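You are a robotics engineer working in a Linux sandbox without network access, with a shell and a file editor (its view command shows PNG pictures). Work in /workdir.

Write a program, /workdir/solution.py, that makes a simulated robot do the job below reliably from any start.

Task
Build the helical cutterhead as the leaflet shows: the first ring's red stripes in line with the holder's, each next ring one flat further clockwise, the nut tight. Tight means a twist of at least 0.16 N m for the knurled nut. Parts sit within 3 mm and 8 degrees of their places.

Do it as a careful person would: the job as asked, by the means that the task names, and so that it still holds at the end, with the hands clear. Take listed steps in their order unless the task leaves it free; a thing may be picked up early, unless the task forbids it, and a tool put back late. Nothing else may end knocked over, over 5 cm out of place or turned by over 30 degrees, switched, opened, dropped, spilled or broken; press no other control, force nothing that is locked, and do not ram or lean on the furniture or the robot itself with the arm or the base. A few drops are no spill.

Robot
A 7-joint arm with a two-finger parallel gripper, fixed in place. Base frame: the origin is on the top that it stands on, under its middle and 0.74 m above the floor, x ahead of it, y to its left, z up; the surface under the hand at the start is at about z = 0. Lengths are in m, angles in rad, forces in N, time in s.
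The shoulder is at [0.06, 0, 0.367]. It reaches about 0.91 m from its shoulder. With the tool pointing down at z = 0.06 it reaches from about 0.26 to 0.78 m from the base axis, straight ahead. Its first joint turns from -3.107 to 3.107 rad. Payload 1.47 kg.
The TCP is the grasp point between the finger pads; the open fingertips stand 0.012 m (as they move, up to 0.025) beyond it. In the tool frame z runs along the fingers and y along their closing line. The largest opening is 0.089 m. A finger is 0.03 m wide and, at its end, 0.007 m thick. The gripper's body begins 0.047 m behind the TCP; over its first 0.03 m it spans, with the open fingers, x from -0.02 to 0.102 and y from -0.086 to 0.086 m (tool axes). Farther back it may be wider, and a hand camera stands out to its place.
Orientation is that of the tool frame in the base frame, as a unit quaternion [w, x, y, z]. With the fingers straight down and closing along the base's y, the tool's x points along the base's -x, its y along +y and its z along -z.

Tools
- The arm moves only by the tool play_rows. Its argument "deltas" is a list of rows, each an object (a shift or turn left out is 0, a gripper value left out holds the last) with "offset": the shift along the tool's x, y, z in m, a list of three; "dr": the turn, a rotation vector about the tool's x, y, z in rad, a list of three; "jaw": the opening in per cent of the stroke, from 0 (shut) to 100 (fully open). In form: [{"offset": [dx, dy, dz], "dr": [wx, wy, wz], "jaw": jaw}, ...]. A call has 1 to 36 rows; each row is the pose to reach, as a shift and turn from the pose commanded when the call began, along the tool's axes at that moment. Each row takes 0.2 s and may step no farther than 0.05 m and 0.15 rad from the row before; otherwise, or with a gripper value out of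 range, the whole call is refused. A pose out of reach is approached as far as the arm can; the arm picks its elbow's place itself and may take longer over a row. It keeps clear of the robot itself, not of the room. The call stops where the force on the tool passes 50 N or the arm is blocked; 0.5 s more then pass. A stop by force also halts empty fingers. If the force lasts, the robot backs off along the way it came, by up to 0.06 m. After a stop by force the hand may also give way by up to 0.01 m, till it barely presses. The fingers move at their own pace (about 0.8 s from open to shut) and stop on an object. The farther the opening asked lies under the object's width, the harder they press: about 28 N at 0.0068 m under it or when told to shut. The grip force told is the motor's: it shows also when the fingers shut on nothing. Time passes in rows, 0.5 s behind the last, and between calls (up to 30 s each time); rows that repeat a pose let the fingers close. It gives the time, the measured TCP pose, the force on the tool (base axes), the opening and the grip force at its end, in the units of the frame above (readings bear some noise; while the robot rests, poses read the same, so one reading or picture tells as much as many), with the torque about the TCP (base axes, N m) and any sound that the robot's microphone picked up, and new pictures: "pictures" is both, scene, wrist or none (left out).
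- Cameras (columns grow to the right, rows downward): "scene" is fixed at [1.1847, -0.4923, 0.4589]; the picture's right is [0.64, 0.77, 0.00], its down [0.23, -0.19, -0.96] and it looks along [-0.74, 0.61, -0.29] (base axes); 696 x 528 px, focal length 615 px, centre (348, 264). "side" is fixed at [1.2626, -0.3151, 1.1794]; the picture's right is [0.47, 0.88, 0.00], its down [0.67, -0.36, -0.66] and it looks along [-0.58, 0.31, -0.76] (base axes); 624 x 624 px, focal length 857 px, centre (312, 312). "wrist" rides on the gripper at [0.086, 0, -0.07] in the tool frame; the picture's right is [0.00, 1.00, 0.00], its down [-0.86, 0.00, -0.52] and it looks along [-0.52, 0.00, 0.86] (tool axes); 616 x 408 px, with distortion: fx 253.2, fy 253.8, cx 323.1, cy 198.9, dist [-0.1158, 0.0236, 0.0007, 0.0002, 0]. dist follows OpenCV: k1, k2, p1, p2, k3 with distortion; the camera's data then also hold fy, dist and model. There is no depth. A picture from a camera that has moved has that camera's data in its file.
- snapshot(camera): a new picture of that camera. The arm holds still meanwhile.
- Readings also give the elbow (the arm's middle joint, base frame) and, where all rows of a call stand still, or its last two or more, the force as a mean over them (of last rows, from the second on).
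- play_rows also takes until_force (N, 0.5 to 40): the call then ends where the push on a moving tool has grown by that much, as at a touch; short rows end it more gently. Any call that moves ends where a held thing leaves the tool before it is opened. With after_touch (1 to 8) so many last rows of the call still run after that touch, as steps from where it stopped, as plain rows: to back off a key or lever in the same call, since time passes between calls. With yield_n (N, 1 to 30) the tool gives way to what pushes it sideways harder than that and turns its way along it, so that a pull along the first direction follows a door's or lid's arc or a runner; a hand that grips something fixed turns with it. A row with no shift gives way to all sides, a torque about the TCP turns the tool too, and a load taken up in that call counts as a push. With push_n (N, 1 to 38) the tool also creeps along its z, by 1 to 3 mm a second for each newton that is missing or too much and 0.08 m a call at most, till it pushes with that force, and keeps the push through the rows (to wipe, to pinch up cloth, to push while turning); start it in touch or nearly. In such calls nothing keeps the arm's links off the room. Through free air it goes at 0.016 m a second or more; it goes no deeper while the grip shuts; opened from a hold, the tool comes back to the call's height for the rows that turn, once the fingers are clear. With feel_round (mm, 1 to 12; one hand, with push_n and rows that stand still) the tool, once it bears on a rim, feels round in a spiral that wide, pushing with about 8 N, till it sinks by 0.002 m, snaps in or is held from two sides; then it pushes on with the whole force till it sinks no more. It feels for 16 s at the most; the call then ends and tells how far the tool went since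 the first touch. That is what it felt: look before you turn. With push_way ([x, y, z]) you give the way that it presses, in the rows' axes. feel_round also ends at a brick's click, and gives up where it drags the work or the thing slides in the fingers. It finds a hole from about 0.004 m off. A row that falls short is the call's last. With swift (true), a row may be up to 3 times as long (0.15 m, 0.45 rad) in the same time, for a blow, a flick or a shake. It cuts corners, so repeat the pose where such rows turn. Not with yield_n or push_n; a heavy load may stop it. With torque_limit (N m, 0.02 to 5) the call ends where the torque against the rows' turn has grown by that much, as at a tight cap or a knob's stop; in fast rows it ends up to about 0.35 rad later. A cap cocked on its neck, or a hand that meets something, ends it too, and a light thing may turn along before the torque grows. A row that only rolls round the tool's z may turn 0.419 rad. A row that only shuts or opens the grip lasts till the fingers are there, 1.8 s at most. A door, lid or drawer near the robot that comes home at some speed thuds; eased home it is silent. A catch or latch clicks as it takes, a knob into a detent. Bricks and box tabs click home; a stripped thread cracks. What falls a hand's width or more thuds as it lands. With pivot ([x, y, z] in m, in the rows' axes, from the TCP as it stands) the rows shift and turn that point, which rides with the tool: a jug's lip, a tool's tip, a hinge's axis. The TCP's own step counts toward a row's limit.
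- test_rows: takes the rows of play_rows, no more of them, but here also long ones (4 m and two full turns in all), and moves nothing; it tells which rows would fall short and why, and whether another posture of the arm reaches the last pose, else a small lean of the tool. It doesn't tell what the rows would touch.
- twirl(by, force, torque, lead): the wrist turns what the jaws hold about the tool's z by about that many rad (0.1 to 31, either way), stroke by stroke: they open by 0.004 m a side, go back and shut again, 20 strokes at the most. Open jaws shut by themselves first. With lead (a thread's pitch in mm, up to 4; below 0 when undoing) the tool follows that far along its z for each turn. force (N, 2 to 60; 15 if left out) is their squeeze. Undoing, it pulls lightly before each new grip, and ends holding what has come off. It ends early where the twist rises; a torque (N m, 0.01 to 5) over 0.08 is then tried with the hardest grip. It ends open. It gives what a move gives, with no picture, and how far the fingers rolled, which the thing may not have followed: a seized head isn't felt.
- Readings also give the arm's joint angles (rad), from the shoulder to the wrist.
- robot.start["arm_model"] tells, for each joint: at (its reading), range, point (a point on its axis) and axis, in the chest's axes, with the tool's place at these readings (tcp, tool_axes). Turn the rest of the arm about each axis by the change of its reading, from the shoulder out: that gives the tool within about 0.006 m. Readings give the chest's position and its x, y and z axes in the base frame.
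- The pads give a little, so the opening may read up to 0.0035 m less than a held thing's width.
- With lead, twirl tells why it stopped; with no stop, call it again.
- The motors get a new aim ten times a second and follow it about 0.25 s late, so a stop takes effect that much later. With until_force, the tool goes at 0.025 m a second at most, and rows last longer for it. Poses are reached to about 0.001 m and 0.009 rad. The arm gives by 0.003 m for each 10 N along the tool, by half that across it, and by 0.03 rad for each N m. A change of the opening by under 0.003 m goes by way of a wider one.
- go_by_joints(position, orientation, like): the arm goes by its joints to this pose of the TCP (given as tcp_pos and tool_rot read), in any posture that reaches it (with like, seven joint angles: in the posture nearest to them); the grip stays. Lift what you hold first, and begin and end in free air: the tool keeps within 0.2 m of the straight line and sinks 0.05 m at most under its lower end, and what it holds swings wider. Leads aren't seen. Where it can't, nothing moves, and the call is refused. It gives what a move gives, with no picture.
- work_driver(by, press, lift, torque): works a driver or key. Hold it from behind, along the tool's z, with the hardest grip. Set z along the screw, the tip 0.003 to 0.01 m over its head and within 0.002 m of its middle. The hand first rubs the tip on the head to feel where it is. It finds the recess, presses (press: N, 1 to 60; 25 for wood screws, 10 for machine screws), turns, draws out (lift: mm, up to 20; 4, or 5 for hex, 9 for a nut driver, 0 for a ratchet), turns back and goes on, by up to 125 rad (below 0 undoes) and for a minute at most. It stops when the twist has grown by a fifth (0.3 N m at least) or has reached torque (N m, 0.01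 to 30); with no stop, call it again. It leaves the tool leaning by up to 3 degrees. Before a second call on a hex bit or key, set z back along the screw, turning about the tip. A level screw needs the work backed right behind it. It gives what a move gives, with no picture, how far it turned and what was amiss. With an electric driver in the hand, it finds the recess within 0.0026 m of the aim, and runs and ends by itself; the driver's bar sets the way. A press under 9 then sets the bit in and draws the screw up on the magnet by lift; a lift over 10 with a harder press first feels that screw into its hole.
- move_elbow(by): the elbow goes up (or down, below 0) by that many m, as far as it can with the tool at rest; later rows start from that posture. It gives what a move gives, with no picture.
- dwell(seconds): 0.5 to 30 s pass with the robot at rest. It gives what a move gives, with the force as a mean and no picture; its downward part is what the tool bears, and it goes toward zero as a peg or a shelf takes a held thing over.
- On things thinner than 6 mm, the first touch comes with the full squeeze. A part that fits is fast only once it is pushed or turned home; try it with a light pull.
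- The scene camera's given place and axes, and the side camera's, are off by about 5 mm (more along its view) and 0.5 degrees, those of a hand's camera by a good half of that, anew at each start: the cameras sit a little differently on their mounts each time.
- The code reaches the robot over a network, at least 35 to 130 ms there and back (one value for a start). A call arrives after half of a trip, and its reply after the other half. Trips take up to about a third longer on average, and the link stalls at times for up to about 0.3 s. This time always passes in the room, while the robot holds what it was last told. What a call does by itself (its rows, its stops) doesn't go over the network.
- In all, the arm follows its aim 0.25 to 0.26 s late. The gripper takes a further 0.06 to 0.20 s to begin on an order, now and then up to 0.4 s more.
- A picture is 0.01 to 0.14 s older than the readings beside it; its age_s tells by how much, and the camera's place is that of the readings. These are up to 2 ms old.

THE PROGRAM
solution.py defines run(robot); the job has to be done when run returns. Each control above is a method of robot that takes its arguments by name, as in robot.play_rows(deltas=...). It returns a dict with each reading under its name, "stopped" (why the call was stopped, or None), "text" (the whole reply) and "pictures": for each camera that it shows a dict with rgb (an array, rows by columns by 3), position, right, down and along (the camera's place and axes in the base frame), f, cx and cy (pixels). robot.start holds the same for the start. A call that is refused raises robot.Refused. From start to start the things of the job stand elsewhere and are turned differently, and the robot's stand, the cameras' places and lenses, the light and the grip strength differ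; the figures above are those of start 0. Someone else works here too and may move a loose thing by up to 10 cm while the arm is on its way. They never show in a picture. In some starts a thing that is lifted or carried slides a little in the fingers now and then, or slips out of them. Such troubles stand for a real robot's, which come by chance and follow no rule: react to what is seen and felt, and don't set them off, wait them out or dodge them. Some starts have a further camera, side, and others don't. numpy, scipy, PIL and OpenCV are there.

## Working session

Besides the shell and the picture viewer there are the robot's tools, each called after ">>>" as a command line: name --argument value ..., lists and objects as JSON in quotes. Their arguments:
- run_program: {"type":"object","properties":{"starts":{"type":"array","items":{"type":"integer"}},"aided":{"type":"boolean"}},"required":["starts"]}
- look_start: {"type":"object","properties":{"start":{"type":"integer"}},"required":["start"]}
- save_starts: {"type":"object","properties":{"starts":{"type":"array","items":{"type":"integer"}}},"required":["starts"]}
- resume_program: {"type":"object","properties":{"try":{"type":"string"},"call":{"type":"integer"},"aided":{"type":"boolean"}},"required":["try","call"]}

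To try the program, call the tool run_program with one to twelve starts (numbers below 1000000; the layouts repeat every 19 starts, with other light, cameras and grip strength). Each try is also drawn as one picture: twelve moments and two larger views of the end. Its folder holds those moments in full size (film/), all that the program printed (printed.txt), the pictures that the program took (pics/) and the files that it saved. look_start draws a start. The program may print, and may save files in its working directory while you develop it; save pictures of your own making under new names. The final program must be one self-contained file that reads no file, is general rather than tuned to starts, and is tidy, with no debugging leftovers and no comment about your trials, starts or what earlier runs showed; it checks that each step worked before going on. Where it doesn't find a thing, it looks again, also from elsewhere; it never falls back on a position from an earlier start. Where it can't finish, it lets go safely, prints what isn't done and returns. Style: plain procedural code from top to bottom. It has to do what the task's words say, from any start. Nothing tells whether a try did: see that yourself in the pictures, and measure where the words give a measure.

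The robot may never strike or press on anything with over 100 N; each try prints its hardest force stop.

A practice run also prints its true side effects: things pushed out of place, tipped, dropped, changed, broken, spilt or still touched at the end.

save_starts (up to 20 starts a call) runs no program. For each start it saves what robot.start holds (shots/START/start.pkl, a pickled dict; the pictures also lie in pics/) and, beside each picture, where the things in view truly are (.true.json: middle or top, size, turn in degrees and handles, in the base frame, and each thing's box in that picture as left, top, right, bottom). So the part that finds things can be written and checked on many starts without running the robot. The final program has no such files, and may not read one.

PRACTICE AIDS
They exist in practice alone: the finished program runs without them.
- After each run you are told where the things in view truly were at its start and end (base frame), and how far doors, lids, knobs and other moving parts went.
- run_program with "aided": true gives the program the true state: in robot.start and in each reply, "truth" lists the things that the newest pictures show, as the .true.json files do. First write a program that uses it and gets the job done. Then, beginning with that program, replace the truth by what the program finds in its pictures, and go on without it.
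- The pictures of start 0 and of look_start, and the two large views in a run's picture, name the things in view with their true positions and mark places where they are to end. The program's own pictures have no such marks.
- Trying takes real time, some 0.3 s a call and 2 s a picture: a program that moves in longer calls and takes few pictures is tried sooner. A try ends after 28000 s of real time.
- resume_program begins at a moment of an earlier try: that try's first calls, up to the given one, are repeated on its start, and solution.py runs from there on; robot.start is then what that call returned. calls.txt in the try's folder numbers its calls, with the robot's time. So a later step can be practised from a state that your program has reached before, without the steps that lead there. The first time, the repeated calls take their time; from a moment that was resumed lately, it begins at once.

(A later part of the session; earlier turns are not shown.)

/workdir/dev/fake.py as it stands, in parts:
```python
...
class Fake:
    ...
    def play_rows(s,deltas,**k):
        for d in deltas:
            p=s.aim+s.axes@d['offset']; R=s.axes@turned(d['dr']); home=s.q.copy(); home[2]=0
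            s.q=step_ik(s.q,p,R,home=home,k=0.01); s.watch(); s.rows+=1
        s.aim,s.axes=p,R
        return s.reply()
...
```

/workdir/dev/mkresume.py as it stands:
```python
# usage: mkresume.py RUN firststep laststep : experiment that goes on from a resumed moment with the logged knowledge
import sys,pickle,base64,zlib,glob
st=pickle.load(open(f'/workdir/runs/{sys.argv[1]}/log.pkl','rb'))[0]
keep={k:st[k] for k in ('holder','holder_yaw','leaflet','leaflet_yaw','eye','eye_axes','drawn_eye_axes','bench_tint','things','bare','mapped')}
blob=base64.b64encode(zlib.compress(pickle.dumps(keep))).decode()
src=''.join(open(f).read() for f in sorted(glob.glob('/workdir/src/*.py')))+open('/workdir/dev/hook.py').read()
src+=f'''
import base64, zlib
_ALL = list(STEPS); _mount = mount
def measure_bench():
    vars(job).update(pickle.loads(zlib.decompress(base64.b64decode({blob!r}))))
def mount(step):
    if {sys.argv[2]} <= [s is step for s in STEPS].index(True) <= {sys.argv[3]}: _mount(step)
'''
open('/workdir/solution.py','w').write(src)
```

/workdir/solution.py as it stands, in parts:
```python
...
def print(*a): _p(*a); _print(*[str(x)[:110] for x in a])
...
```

>>> run_program --starts '[97,116,135]' --aided true

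```text
start 97: the program ran to its end; ended at 983 s after 621 calls; force stops 0; side effects: none; picture: runs/043_start97/film.png
truly, at the start (base frame, m): cutter ring middle [0.677, -0.289, 0.008], turned -99.0 degrees; cutter ring middle [0.585, -0.322, 0.008], turned -173.0 degrees; cutter ring middle [0.742, -0.428, 0.008], turned -93.0 degrees; cutter ring middle [0.375, -0.384, 0.008], turned 36.0 degrees; cutter ring middle [0.65, -0.458, 0.008], turned 140.0 degrees; cutter ring middle [0.58, -0.625, 0.008], turned -154.0 degrees; cutter ring middle [0.468, -0.48, 0.008], turned -42.0 degrees; end collar middle [0.299, -0.095, 0.005], turned -156.0 degrees; ball bearing middle [0.533, -0.086, 0.005], turned 139.0 degrees; bearing housing middle [0.362, 0.083, 0.007], turned 133.0 degrees; drive pulley middle [0.302, -0.262, 0.012], turned -52.0 degrees; knurled nut middle [0.209, -0.07, 0.007], turned -175.0 degrees; leaflet middle [0.166, -0.406, 0.133], turned 136.0 degrees
truly, at the end (base frame, m): cutter ring middle [0.446, -0.29, 0.098], turned -106.0 degrees; cutter ring middle [0.446, -0.29, 0.053], turned 75.0 degrees; cutter ring middle [0.446, -0.29, 0.113], turned -165.0 degrees; cutter ring middle [0.446, -0.29, 0.038], turned 135.0 degrees; cutter ring middle [0.446, -0.29, 0.083], turned 135.0 degrees; cutter ring middle [0.445, -0.29, 0.128], turned 135.0 degrees; cutter ring middle [0.446, -0.29, 0.068], turned 15.0 degrees; end collar middle [0.445, -0.29, 0.14], turned -173.0 degrees; ball bearing middle [0.446, -0.29, 0.15], turned 113.0 degrees; bearing housing middle [0.445, -0.29, 0.152], turned 73.0 degrees; drive pulley middle [0.445, -0.29, 0.167], turned 134.0 degrees; knurled nut middle [0.445, -0.29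, 0.186], turned 112.0 degrees; leaflet middle [0.166, -0.406, 0.133], turned 136.0 degrees
Setback: the cutter ring isn't where it was seen.
Setback: stopped in row 3: the held thing left the tool; the commanded pose is now the measured one.
Setback: stopped in row 4: the held thing left the tool; the commanded pose is now the measured one.
Setback: stopped in row 2: the held thing left the tool; the commanded pose is now the measured one.
The cutterhead is built.
real 769 s, cpu 40 s, robot 983 s, calls 621

start 116: the program ran to its end; ended at 1185 s after 745 calls; force stops 0; side effects: none; picture: runs/043_start116/film.png
truly, at the start (base frame, m): cutter ring middle [0.677, -0.289, 0.008], turned -99.0 degrees; cutter ring middle [0.585, -0.322, 0.008], turned -173.0 degrees; cutter ring middle [0.742, -0.428, 0.008], turned -93.0 degrees; cutter ring middle [0.375, -0.384, 0.008], turned 36.0 degrees; cutter ring middle [0.65, -0.458, 0.008], turned 140.0 degrees; cutter ring middle [0.58, -0.625, 0.008], turned -154.0 degrees; cutter ring middle [0.468, -0.48, 0.008], turned -42.0 degrees; end collar middle [0.299, -0.095, 0.005], turned -156.0 degrees; ball bearing middle [0.533, -0.086, 0.005], turned 139.0 degrees; bearing housing middle [0.362, 0.083, 0.007], turned 133.0 degrees; drive pulley middle [0.302, -0.262, 0.012], turned -52.0 degrees; knurled nut middle [0.209, -0.07, 0.007], turned -175.0 degrees; leaflet middle [0.166, -0.406, 0.133], turned 136.0 degrees
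truly, at the end (base frame, m): cutter ring middle [0.446, -0.29, 0.083], turned -46.0 degrees; cutter ring middle [0.446, -0.29, 0.053], turned 75.0 degrees; cutter ring middle [0.446, -0.29, 0.113], turned -166.0 degrees; cutter ring middle [0.446, -0.29, 0.038], turned 135.0 degrees; cutter ring middle [0.446, -0.29, 0.098], turned 74.0 degrees; cutter ring middle [0.445, -0.29, 0.128], turned 135.0 degrees; cutter ring middle [0.446, -0.29, 0.068], turned 15.0 degrees; end collar middle [0.445, -0.29, 0.14], turned -150.0 degrees; ball bearing middle [0.446, -0.29, 0.15], turned 116.0 degrees; bearing housing middle [0.445, -0.29, 0.152], turned 75.0 degrees; drive pulley middle [0.445, -0.29, 0.167], turned 134.0 degrees; knurled nut middle [0.445, -0.29, 0.186], turned 175.0 degrees; leaflet middle [0.166, -0.406, 0.133], turned 136.0 degrees
Setback: stopped in row 4: the held thing left the tool; the commanded pose is now the measured one.
Setback: stopped in row 4: the held thing left the tool; the commanded pose is now the measured one.
Setback: stopped in row 4: the held thing left the tool; the commanded pose is now the measured one.
Setback: stopped in row 4: the held thing left the tool; the commanded pose is now the measured one.
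The cutterhead is built.
real 854 s, cpu 51 s, robot 1185 s, calls 745

start 135: the program ran to its end; ended at 1062 s after 644 calls; force stops 0; side effects: none; picture: runs/043_start135/film.png
truly, at the start (base frame, m): cutter ring middle [0.677, -0.289, 0.008], turned -99.0 degrees; cutter ring middle [0.585, -0.322, 0.008], turned -173.0 degrees; cutter ring middle [0.742, -0.428, 0.008], turned -93.0 degrees; cutter ring middle [0.375, -0.384, 0.008], turned 36.0 degrees; cutter ring middle [0.65, -0.458, 0.008], turned 140.0 degrees; cutter ring middle [0.58, -0.625, 0.008], turned -154.0 degrees; cutter ring middle [0.468, -0.48, 0.008], turned -42.0 degrees; end collar middle [0.299, -0.095, 0.005], turned -156.0 degrees; ball bearing middle [0.533, -0.086, 0.005], turned 139.0 degrees; bearing housing middle [0.362, 0.083, 0.007], turned 133.0 degrees; drive pulley middle [0.302, -0.262, 0.012], turned -52.0 degrees; knurled nut middle [0.209, -0.07, 0.007], turned -175.0 degrees
truly, at the end (base frame, m): cutter ring middle [0.445, -0.29, 0.083], turned -45.0 degrees; cutter ring middle [0.445, -0.29, 0.053], turned 75.0 degrees; cutter ring middle [0.446, -0.29, 0.113], turned -165.0 degrees; cutter ring middle [0.445, -0.29, 0.038], turned 133.0 degrees; cutter ring middle [0.446, -0.29, 0.098], turned 75.0 degrees; cutter ring middle [0.445, -0.29, 0.128], turned -45.0 degrees; cutter ring middle [0.445, -0.29, 0.068], turned 16.0 degrees; end collar middle [0.445, -0.29, 0.14], turned -171.0 degrees; ball bearing middle [0.446, -0.29, 0.15], turned 113.0 degrees; bearing housing middle [0.446, -0.29, 0.152], turned 75.0 degrees; drive pulley middle [0.446, -0.29, 0.167], turned 132.0 degrees; knurled nut middle [0.445,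 -0.29, 0.186], turned 179.0 degrees; leaflet middle [0.166, -0.406, 0.133], turned 136.0 degrees
Setback: the cutter ring isn't where it was seen.
Setback: stopped in row 4: the held thing left the tool; the commanded pose is now the measured one.
Setback: stopped in row 3: the held thing left the tool; the commanded pose is now the measured one.
Setback: stopped in row 4: the held thing left the tool; the commanded pose is now the measured one.
Setback: stopped in row 2: the held thing left the tool; the commanded pose is now the measured one.
The cutterhead is built.
real 781 s, cpu 41 s, robot 1062 s, calls 644
```

```bash
cd /workdir && cp dev/clean_v4.py solution.py; for s in 97 116 135; do echo "== $s"; grep -n -B2 -A1 "left the tool" runs/043_start$s/dev.txt | grep -v "^[0-9]*:Setback" | grep -v "^--" | grep -v setback | cut -c1-125; done; grep -n "stray\|drag\|stand" runs/043_start116/dev.txt | head -20 | cut -c1-170
```

```text
== 97
37-[210 298s] pre cutter ring [ 755.3 -337.2    0.5] yaw -100 score 1.00 tl 0 rel 0.00 lean 0.30 err [ 0.3 -0.2 -0. ] tilt 0 
38-[214 304s] grip cutter ring [ 755.5 -336.7    0.5] yaw -100 score 0.99 tl 0 rel -0.01 lean 0.30 err [-0.5  0.3 -0. ] tilt 
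39:   [218 310s] play_rows: stopped in row 3: the held thing left the tool; the commanded pose is now the measured one
40-   [218] text: heard: thud [-0.497, 0.286, 0.07, 1.799, -0.024, 0.756, 0.016]
44-[232 325s] pre cutter ring [ 666.2 -286.6    0.5] yaw -98 score 0.99 tl 0 rel 0.30 lean 0.00 err [ 0.2  0.4 -0. ] tilt 0 y
45-[236 331s] grip cutter ring [ 666.4 -286.8    0.5] yaw -98 score 0.96 tl 0 rel 0.30 lean 0.00 err [ 0.4  0.2 -0. ] tilt 0 
46:   [239 335s] play_rows: stopped in row 4: the held thing left the tool; the commanded pose is now the measured one
47-   [239] text: heard: thud [-0.476, 0.569, 0.0, 1.278, 0.002, 1.295, -0.318]
66-[345 471s] pre cutter ring [ 580.2 -624.6    0.5] yaw -154 score 1.00 tl 0 rel 0.00 lean 0.60 err [ 0.2  0.4 -0. ] tilt 0 
67-[349 477s] grip cutter ring [ 580.  -624.7    0.5] yaw -154 score 0.99 tl 0 rel 0.00 lean 0.60 err [ 0.   0.3 -0. ] tilt 0
68:   [350 479s] play_rows: stopped in row 2: the held thing left the tool; the commanded pose is now the measured one
== 116
24-[146 221s] pre cutter ring [ 677.6 -289.3    0.4] yaw -98 score 0.98 tl 0 rel 0.29 lean 0.00 err [ 0.6 -0.3 -0.1] tilt 0 y
25-[150 227s] grip cutter ring [ 677.1 -288.8    0.4] yaw -98 score 0.90 tl 0 rel 0.29 lean 0.00 err [ 0.1  0.2 -0.1] tilt 0 
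26:   [152 230s] play_rows: stopped in row 4: the held thing left the tool; the commanded pose is now the measured one
49-[279 401s] pre cutter ring [ 610.  -279.3    0.4] yaw 104 score 0.96 tl 0 rel 0.71 lean 0.00 err [ 0.  -0.3 -0.1] tilt 0 y
50-[283 407s] grip cutter ring [ 610.  -279.4    0.4] yaw 104 score 0.90 tl 0 rel 0.71 lean 0.00 err [-1.  -0.4 -0.1] tilt 0 
51:   [285 410s] play_rows: stopped in row 4: the held thing left the tool; the commanded pose is now the measured one
68-[368 524s] pre cutter ring [ 460.8 -470.1    0.4] yaw 103 score 0.99 tl 0 rel -0.48 lean 0.00 err [-0.2 -0.1 -0.1] tilt 0 
69-[372 529s] grip cutter ring [ 461.5 -469.8    0.4] yaw 103 score 0.96 tl 0 rel -0.48 lean 0.00 err [ 0.5  0.2 -0.1] tilt 0
70:   [374 532s] play_rows: stopped in row 4: the held thing left the tool; the commanded pose is now the measured one
80-[417 588s] pre end collar [299.2 -94.9   0.4] yaw 0 score 0.86 tl 0 rel 0.03 lean 0.00 err [0.2 0.1 0.4] tilt 0
81-[421 593s] grip end collar [299.  -94.4   0.4] yaw 0 score 0.76 tl 0 rel 0.03 lean 0.00 err [ 0.  -0.4  0.4] tilt 0
82:   [425 600s] play_rows: stopped in row 4: the held thing left the tool; the commanded pose is now the measured one
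83-   [425] text: heard: thud [-0.773, -0.164, 0.194, 2.241, 0.031, 1.063, -0.033]
== 135
46-[267 394s] pre cutter ring [ 610.3 -280.3    0.4] yaw 93 score 0.98 tl 0 rel 0.53 lean 0.00 err [ 0.3 -0.3 -0.1] tilt 0 ya
47-[271 400s] grip cutter ring [ 609.7 -279.8    0.4] yaw 93 score 0.92 tl 0 rel 0.52 lean 0.00 err [-0.3  0.2 -0.1] tilt 0 y
48:   [273 404s] play_rows: stopped in row 4: the held thing left the tool; the commanded pose is now the measured one
49-   [273] text: heard: thud [-0.511, 0.611, 0.049, 1.525, -0.033, 1.005, -0.508]
54-[292 429s] grip cutter ring [ 611.4 -284.8    0.4] yaw 93 score 0.94 tl 0 rel 0.53 lean 0.00 err [-0.6  0.2 -0.1] tilt 0 y
55-   [294] text: heard: thud [-0.49, 0.62, 0.019, 1.51, -0.016, 1.014, -0.52]
56:   [295 433s] play_rows: stopped in row 3: the held thing left the tool; the commanded pose is now the measured one
78-[372 536s] pre cutter ring [ 460.4 -470.5    0.4] yaw -115 score 0.99 tl 0 rel 0.44 lean 0.00 err [ 0.4 -0.5 -0.1] tilt 0 
79-[376 542s] grip cutter ring [ 460.3 -470.5    0.4] yaw -115 score 0.97 tl 0 rel 0.44 lean 0.00 err [ 0.3 -0.5 -0.1] tilt 0
80:   [378 546s] play_rows: stopped in row 4: the held thing left the tool; the commanded pose is now the measured one
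81-   [378] text: heard: thud [-0.738, 0.618, -0.162, 1.522, 0.108, 1.012, -0.496]
113-[518 735s] pre drive pulley [ 301.8 -262.6    0.4] yaw -51 score 0.98 tl 0 rel -0.78 lean 0.00 err [-0.2 -0.6  0.4] tilt 
114-[522 741s] grip drive pulley [ 301.7 -262.4    0.4] yaw -52 score 0.90 tl 0 rel -0.78 lean 0.00 err [-0.3 -0.4  0.4] tilt
115:   [524 743s] play_rows: stopped in row 2: the held thing left the tool; the commanded pose is now the measured one
103:[525 738s] stray end collar [ 406.  -214.7    8.9] yaw 133 score 0.71 tl 23 rel 0.00 lean 0.26 err [ 0.7 -0.3  0.5] tilt 24
```

```bash
cd /workdir && python3 dev/mkresume.py 043_start97 4 11 && tail -8 solution.py | cut -c1-120
```

```text
    pickle.dump((state, _LOG), open('log.pkl', 'wb')); open('dev.txt', 'w').write('\n'.join(_OUT) + '\n')

import base64, zlib
_ALL = list(STEPS); _mount = mount
def measure_bench():
    vars(job).update(pickle.loads(zlib.decompress(base64.b64decode('eJzt3V+IVGUYx/Ezu+vuaiVkFAtSSf/UC6Wgi6R0xRVLJ5a08A8U
def mount(step):
    if 4 <= [s is step for s in STEPS].index(True) <= 11: _mount(step)
```

>>> resume_program --try "035_start97" --call 236 --aided true

```text
start 97: the program ran to its end; ended at 318 s after 0 calls; force stops 0; side effects: none; picture: runs/044_start97/film.png
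truly, at the start (base frame, m): cutter ring middle [0.677, -0.289, 0.008], turned -99.0 degrees; cutter ring middle [0.585, -0.322, 0.008], turned -173.0 degrees; cutter ring middle [0.742, -0.428, 0.008], turned -93.0 degrees; cutter ring middle [0.375, -0.384, 0.008], turned 36.0 degrees; cutter ring middle [0.65, -0.458, 0.008], turned 140.0 degrees; cutter ring middle [0.58, -0.625, 0.008], turned -154.0 degrees; cutter ring middle [0.468, -0.48, 0.008], turned -42.0 degrees; end collar middle [0.299, -0.095, 0.005], turned -156.0 degrees; ball bearing middle [0.533, -0.086, 0.005], turned 139.0 degrees; bearing housing middle [0.362, 0.083, 0.007], turned 133.0 degrees; drive pulley middle [0.302, -0.262, 0.012], turned -52.0 degrees; knurled nut middle [0.209, -0.07, 0.007], turned -175.0 degrees; leaflet middle [0.166, -0.406, 0.133], turned 136.0 degrees
truly, at the end (base frame, m): cutter ring middle [0.446, -0.29, 0.083], turned -45.0 degrees; cutter ring middle [0.445, -0.29, 0.053], turned 75.0 degrees; cutter ring middle [0.742, -0.428, 0.008], turned -93.0 degrees; cutter ring middle [0.446, -0.29, 0.038], turned -45.0 degrees; cutter ring middle [0.48, -0.45, 0.008], turned 132.0 degrees; cutter ring middle [0.58, -0.625, 0.008], turned -154.0 degrees; cutter ring middle [0.446, -0.29, 0.068], turned 15.0 degrees; end collar middle [0.299, -0.095, 0.005], turned -156.0 degrees; ball bearing middle [0.533, -0.086, 0.005], turned 139.0 degrees; bearing housing middle [0.362, 0.083, 0.007], turned 133.0 degrees; drive pulley middle [0.302, -0.262, 0.012], turned -52.0 degrees; knurled nut middle [0.209, -0.07, 0.007], turned -175.0 degrees; leaflet middle [0.166, -0.406, 0.133], turned 136.0 degrees
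Traceback (most recent call last):
  File "solution.py", line 1561, in run
    try: _run(_Robot(robot))
         ~~~~^^^^^^^^^^^^^^^
  File "solution.py", line 1491, in run
    begin(robot)
    ~~~~~^^^^^^^
  File "solution.py", line 926, in begin
    job.drawn_eye_axes = job.tool.T @ camera_axes(robot.start["pictures"]["wrist"])
                                                  ~~~~~~~~~~~~~~~~~~~~~~~^^^^^^^^^
KeyError: 'wrist'

real 0 s, cpu 0 s, robot 318 s, calls 0
```

```bash
cd /workdir && cat >> dev/mkresume.py <<'E'
open('/workdir/solution.py','a').write('''
_begin = begin
def begin(robot):
    if not robot.start.get("pictures"): robot.start = robot.r.play_rows(deltas=[{}], pictures="wrist")
    _begin(robot)
''')
E
python3 dev/mkresume.py 043_start97 4 11 && tail -4 solution.py
```

```text
_begin = begin
def begin(robot):
    if not robot.start.get("pictures"): robot.start = robot.r.play_rows(deltas=[{}], pictures="wrist")
    _begin(robot)
```

>>> resume_program --try "035_start97" --call 236 --aided true

```text
start 97: the program ran to its end; ended at 1327 s after 671 calls; force stops 0; side effects: none; picture: runs/045_start97/film.png
truly, at the start (base frame, m): cutter ring middle [0.677, -0.289, 0.008], turned -99.0 degrees; cutter ring middle [0.585, -0.322, 0.008], turned -173.0 degrees; cutter ring middle [0.742, -0.428, 0.008], turned -93.0 degrees; cutter ring middle [0.375, -0.384, 0.008], turned 36.0 degrees; cutter ring middle [0.65, -0.458, 0.008], turned 140.0 degrees; cutter ring middle [0.58, -0.625, 0.008], turned -154.0 degrees; cutter ring middle [0.468, -0.48, 0.008], turned -42.0 degrees; end collar middle [0.299, -0.095, 0.005], turned -156.0 degrees; ball bearing middle [0.533, -0.086, 0.005], turned 139.0 degrees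; bearing housing middle [0.362, 0.083, 0.007], turned 133.0 degrees; drive pulley middle [0.302, -0.262, 0.012], turned -52.0 degrees; knurled nut middle [0.209, -0.07, 0.007], turned -175.0 degrees; leaflet middle [0.166, -0.406, 0.133], turned 136.0 degrees
truly, at the end (base frame, m): cutter ring middle [0.446, -0.29, 0.083], turned -45.0 degrees; cutter ring middle [0.445, -0.29, 0.053], turned 75.0 degrees; cutter ring middle [0.445, -0.29, 0.113], turned -165.0 degrees; cutter ring middle [0.446, -0.29, 0.038], turned -45.0 degrees; cutter ring middle [0.446, -0.29, 0.098], turned 75.0 degrees; cutter ring middle [0.445, -0.29, 0.128], turned 135.0 degrees; cutter ring middle [0.446, -0.29, 0.068], turned 15.0 degrees; end collar middle [0.445, -0.29, 0.14], turned -172.0 degrees; ball bearing middle [0.446, -0.29, 0.15], turned 113.0 degrees; bearing housing middle [0.446, -0.29, 0.152], turned 74.0 degrees; drive pulley middle [0.446, -0.29, 0.167], turned 136.0 degrees; knurled nut middle [0.445, -0.29, 0.186], turned -115.0 degrees; leaflet middle [0.166, -0.406, 0.133], turned 136.0 degrees
Setback: stopped in row 3: the held thing left the tool; the commanded pose is now the measured one.
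Setback: the nut didn't take the thread.
Setback: stopped in row 2: the held thing left the tool; the commanded pose is now the measured one.
Setback: the knurled nut isn't where it was seen.
Setback: the knurled nut isn't where it was seen.
Setback: stopped in row 3: the held thing left the tool; the commanded pose is now the measured one.
The cutterhead is built.
real 610 s, cpu 31 s, robot 1327 s, calls 670
```

```bash
cd /workdir && grep -n -A1 "left the tool" runs/045_start97/dev.txt | grep -v Setback | cut -c1-90; python3 dev/mkresume.py 043_start97 0 11 && cat >> solution.py <<'E'
_begin2 = begin
def begin(robot):
    for k in range(2):
        r = robot.r.play_rows(deltas=[{"offset": [0, 0, -0.0365 * (i + 1) * (1 if k == 0 else 0.5)]} for i in range(4)])
        print(r["time_s"], r["grip_width"], r["grasp_force"], r["stopped"], "thud" in r["text"])
    robot.r.play_rows(deltas=[{"jaw": 70}])
    _begin2(robot)
E
```

```text
59:   [293 703s] play_rows: stopped in row 3: the held thing left the tool; the commanded 
61-[293 703s] setback F [-0.7  1.1 -2.9] w 0.0001
--
87:   [435 878s] play_rows: stopped in row 2: the held thing left the tool; the commanded 
89-[435 878s] setback F [-1.5 -1.5  0.3] w 0.0001
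--
117:   [625 1111s] play_rows: stopped in row 3: the held thing left the tool; the commande
119-[625 1111s] setback F [ 3.2 -2.9  4.3] w 0.0001
```

>>> resume_program --try "035_start97" --call 59 --aided true

```text
start 97: the program ran to its end; ended at 945 s after 541 calls; force stops 0; side effects: none; picture: runs/046_start97/film.png
truly, at the start (base frame, m): cutter ring middle [0.677, -0.289, 0.008], turned -99.0 degrees; cutter ring middle [0.585, -0.322, 0.008], turned -173.0 degrees; cutter ring middle [0.742, -0.428, 0.008], turned -93.0 degrees; cutter ring middle [0.375, -0.384, 0.008], turned 36.0 degrees; cutter ring middle [0.65, -0.458, 0.008], turned 140.0 degrees; cutter ring middle [0.58, -0.625, 0.008], turned -154.0 degrees; cutter ring middle [0.468, -0.48, 0.008], turned -42.0 degrees; end collar middle [0.299, -0.095, 0.005], turned -156.0 degrees; ball bearing middle [0.533, -0.086, 0.005], turned 139.0 degrees; bearing housing middle [0.362, 0.083, 0.007], turned 133.0 degrees; drive pulley middle [0.302, -0.262, 0.012], turned -52.0 degrees; knurled nut middle [0.209, -0.07, 0.007], turned -175.0 degrees; leaflet middle [0.166, -0.406, 0.133], turned 136.0 degrees
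truly, at the end (base frame, m): cutter ring middle [0.446, -0.29, 0.083], turned -45.0 degrees; cutter ring middle [0.446, -0.29, 0.038], turned 135.0 degrees; cutter ring middle [0.445, -0.29, 0.113], turned -165.0 degrees; cutter ring middle [0.446, -0.29, 0.053], turned -105.0 degrees; cutter ring middle [0.445, -0.29, 0.098], turned 75.0 degrees; cutter ring middle [0.446, -0.29, 0.128], turned 134.0 degrees; cutter ring middle [0.446, -0.29, 0.068], turned 14.0 degrees; end collar middle [0.446, -0.29, 0.14], turned -172.0 degrees; ball bearing middle [0.446, -0.29, 0.15], turned 113.0 degrees; bearing housing middle [0.446, -0.29, 0.152], turned 74.0 degrees; drive pulley middle [0.446, -0.29, 0.167], turned 135.0 degrees; knurled nut middle [0.445, -0.29, 0.186], turned 176.0 degrees; leaflet middle [0.166, -0.407, 0.133], turned 136.0 degrees
95.9 0.0415 0.2 None True
96.7 0.0 17.1 stopped in row 2: the held thing left the tool; the commanded pose is now the measured one False
Setback: stopped in row 4: the held thing left the tool; the commanded pose is now the measured one.
Setback: the cutter ring isn't where it was seen.
The cutterhead is built.
real 626 s, cpu 21 s, robot 945 s, calls 537
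```

```bash
cd /workdir && cp dev/clean_v4.py solution.py; sed -n 52,135p runs/045_start97/dev.txt | grep -v "elbow\|track\|out of reach" | cut -c1-165
```

```text
[263 666s] held drive pulley [ 445.3 -289.   217.1] yaw 135 score 0.81 tl 0 rel 2.31 lean 0.00 err [ 0.3 -0.1  0.1] tilt 1 yaw -0.3
[266 671s] down -0.0002 0.0018 F [-2.4 -1.1  2.3] w 0.0495
[275 682s] seat drive pulley [ 445.5 -289.9  155.6] yaw 136 score 0.94 tl 0 rel -0.14 lean 0.00 err [-0.5  0.1  0.6] tilt 0 yaw -0.3
[278 686s] hover knurled nut [208.9 -70.3   0.5] yaw 0 score 0.99 tl 0 rel -0.00 lean -0.13 err [-0.1 -0.3 -0. ] tilt 0
[283 692s] pre knurled nut [209.7 -70.4   0.5] yaw 0 score 0.93 tl 0 rel 0.00 lean -0.30 err [ 0.7 -0.4 -0. ] tilt 0
[287 697s] grip knurled nut [208.4 -70.1   0.5] yaw 0 score 0.78 tl 0 rel -0.00 lean -0.30 err [-0.6 -0.1 -0. ] tilt 0
   [291] text: heard: thud [-0.353, -0.37, -0.113, 2.389, -0.033, 1.421, 0.035]
   [293 703s] play_rows: stopped in row 3: the held thing left the tool; the commanded pose is now the measured one
Setback: stopped in row 3: the held thing left the tool; the commanded pose is now the measured one.
[293 703s] setback F [-0.7  1.1 -2.9] w 0.0001
[304 713s] hover knurled nut [ 264.6 -186.2    0.5] yaw 0 score 1.00 tl 0 rel 0.00 lean 0.13 err [ 0.6 -0.2 -0. ] tilt 180
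[309 719s] pre knurled nut [ 264.2 -186.4    0.5] yaw 0 score 0.98 tl 0 rel 0.04 lean 0.00 err [ 0.2 -0.4 -0. ] tilt 180
[313 724s] grip knurled nut [ 264.4 -186.1    0.5] yaw 0 score 0.91 tl 0 rel 0.04 lean 0.00 err [ 0.4 -0.1 -0. ] tilt 180
[321 732s] held knurled nut [ 446.1 -289.5  215.9] yaw 3 score 0.90 tl 0 rel 0.00 lean 0.00 err [0.1 0.5 0.4] tilt 180
[324 736s] down -0.0021 -0.0001 F [-0.6  0.6 -1. ] w 0.0295
[334 748s] stray knurled nut [ 500.  -160.     0.5] yaw 0 score 1.00 tl 0 rel 0.00 lean 0.00 err [  54.  130. -215.] tilt 180
[389 817s] looked [ 510. -150.    0.] [np.float64(0.87)] F [-0.7 -0.3 -0.1] w 0.0888
[389 817s] stray knurled nut [ 513.1 -151.3   15.4] yaw 160 score 0.87 tl 88 rel 0.00 lean 0.26 err [-0.   0.   0.7] tilt 90
Setback: the nut didn't take the thread.
[413 854s] setback F [0.1 0.5 0.2] w 0.0888
[421 861s] hover knurled nut [540.  -60.5   0.5] yaw 0 score 1.00 tl 0 rel 0.00 lean 0.26 err [ 0.   0.5 -0. ] tilt 0
[426 866s] pre knurled nut [540.1 -60.6   0.5] yaw 0 score 0.96 tl 0 rel -0.05 lean 0.00 err [ 0.1  0.4 -0. ] tilt 0
[430 871s] grip knurled nut [539.5 -61.2   0.5] yaw 0 score 0.91 tl 0 rel -0.05 lean 0.00 err [-0.5 -0.2 -0. ] tilt 0
   [434] text: heard: thud [0.066, 0.009, -0.565, 2.054, 0.007, 1.079, 0.009]
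   [435 878s] play_rows: stopped in row 2: the held thing left the tool; the commanded pose is now the measured one
Setback: stopped in row 2: the held thing left the tool; the commanded pose is now the measured one.
[435 878s] setback F [-1.5 -1.5  0.3] w 0.0001
Setback: the knurled nut isn't where it was seen.
[455 899s] setback F [-0.5  0.6  0.3] w 0.0887
Setback: the knurled nut isn't where it was seen.
[474 919s] setback F [ 1.   1.3 -0.8] w 0.0887
[504 953s] looked [ 460.6 -250.4    0. ] [np.float64(0.84)] F [-0.3 -0.7  0.1] w 0.0887
[504 953s] stray knurled nut [ 450.7 -191.5   15.4] yaw 168 score 0.84 tl 92 rel 0.00 lean 0.26 err [0.1 0.1 0.2] tilt 90
[534 994s] hover knurled nut [ 380.4 -140.4    0.5] yaw 0 score 1.00 tl 0 rel -0.00 lean 0.26 err [ 0.4  0.6 -0. ] tilt 180
[539 1000s] pre knurled nut [ 380.7 -140.5    0.5] yaw 0 score 0.97 tl 0 rel 0.06 lean 0.00 err [ 0.7  0.5 -0. ] tilt 180
[543 1005s] grip knurled nut [ 380.4 -139.9    0.5] yaw 0 score 0.90 tl 0 rel 0.06 lean 0.00 err [-0.6  0.1 -0. ] tilt 180
[550 1012s] held knurled nut [ 444.7 -288.5  214.6] yaw -17 score 0.90 tl 0 rel 0.00 lean 0.00 err [-0.3  0.4  0.1] tilt 180
[553 1016s] down -0.0018 0.0002 F [ 0.6 -0.4 -1. ] w 0.0292
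[563 1029s] stray knurled nut [ 500.  -160.     0.5] yaw 0 score 1.00 tl 0 rel 0.00 lean 0.00 err [  55.  129. -214.] tilt 180
[617 1096s] looked [ 510. -150.    0.] [np.float64(0.86)] F [ 1.2 -0.6  0.1] w 0.0885
[617 1096s] stray knurled nut [ 502.9 -146.3   15.4] yaw 160 score 0.86 tl 92 rel 0.00 lean 0.26 err [0.  0.5 0.2] tilt 90
   [625 1111s] play_rows: stopped in row 3: the held thing left the tool; the commanded pose is now the measured one
Setback: stopped in row 3: the held thing left the tool; the commanded pose is now the measured one.
[625 1111s] setback F [ 3.2 -2.9  4.3] w 0.0001
[634 1120s] hover knurled nut [ 481.9 -134.2    0.5] yaw 0 score 1.00 tl 0 rel 0.00 lean 0.26 err [-0.1 -0.2 -0. ] tilt 0
[639 1126s] pre knurled nut [ 482.  -134.3    0.5] yaw 0 score 0.97 tl 0 rel -0.04 lean 0.00 err [-0.  -0.3 -0. ] tilt 0
[643 1131s] grip knurled nut [ 482.3 -133.9    0.5] yaw 0 score 0.89 tl 0 rel -0.04 lean 0.00 err [-0.7  0.1 -0. ] tilt 0
[650 1139s] held knurled nut [ 445.7 -290.1  215.3] yaw -17 score 0.90 tl 0 rel -0.00 lean 0.00 err [-0.3 -0.  -0.2] tilt 0
[653 1142s] down -0.0008 0.0012 F [-1.9 -0.6  1.1] w 0.0301
[654 1143s] thread -0.0008 F [-1.5 -1.1  0. ] w 0.0301
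[655 1184s] twirl 12.008 None F [-0.2  1.1  0.9] w 0.0448
[657 1234s] twirl 12.008 None F [-0.2  0.8 -0.9] w 0.0448
[659 1285s] twirl 12.008 None F [-0.6  0.1 -0.4] w 0.0448
   [661 1300s] twirl: the twist at the wrist rose to the torque asked for
[661 1300s] twirl 1.117 the twist at the wrist rose to the torque asked for F [-0.3 -0.3 -0.6] w 0.0448
   [663 1321s] twirl: the twist at the wrist rose to the torque asked for
```

```bash
cd /workdir && python3 dev/final.py && cmp solution.py dev/clean_v4.py && cmp solution.py runs/035_start97/solution.py && echo "clean file, same as in runs 034/035"
```

```text
job attrs one-sided {}
1484 lines; longest 120 ; triple blanks 0 ; words []
clean file, same as in runs 034/035
```

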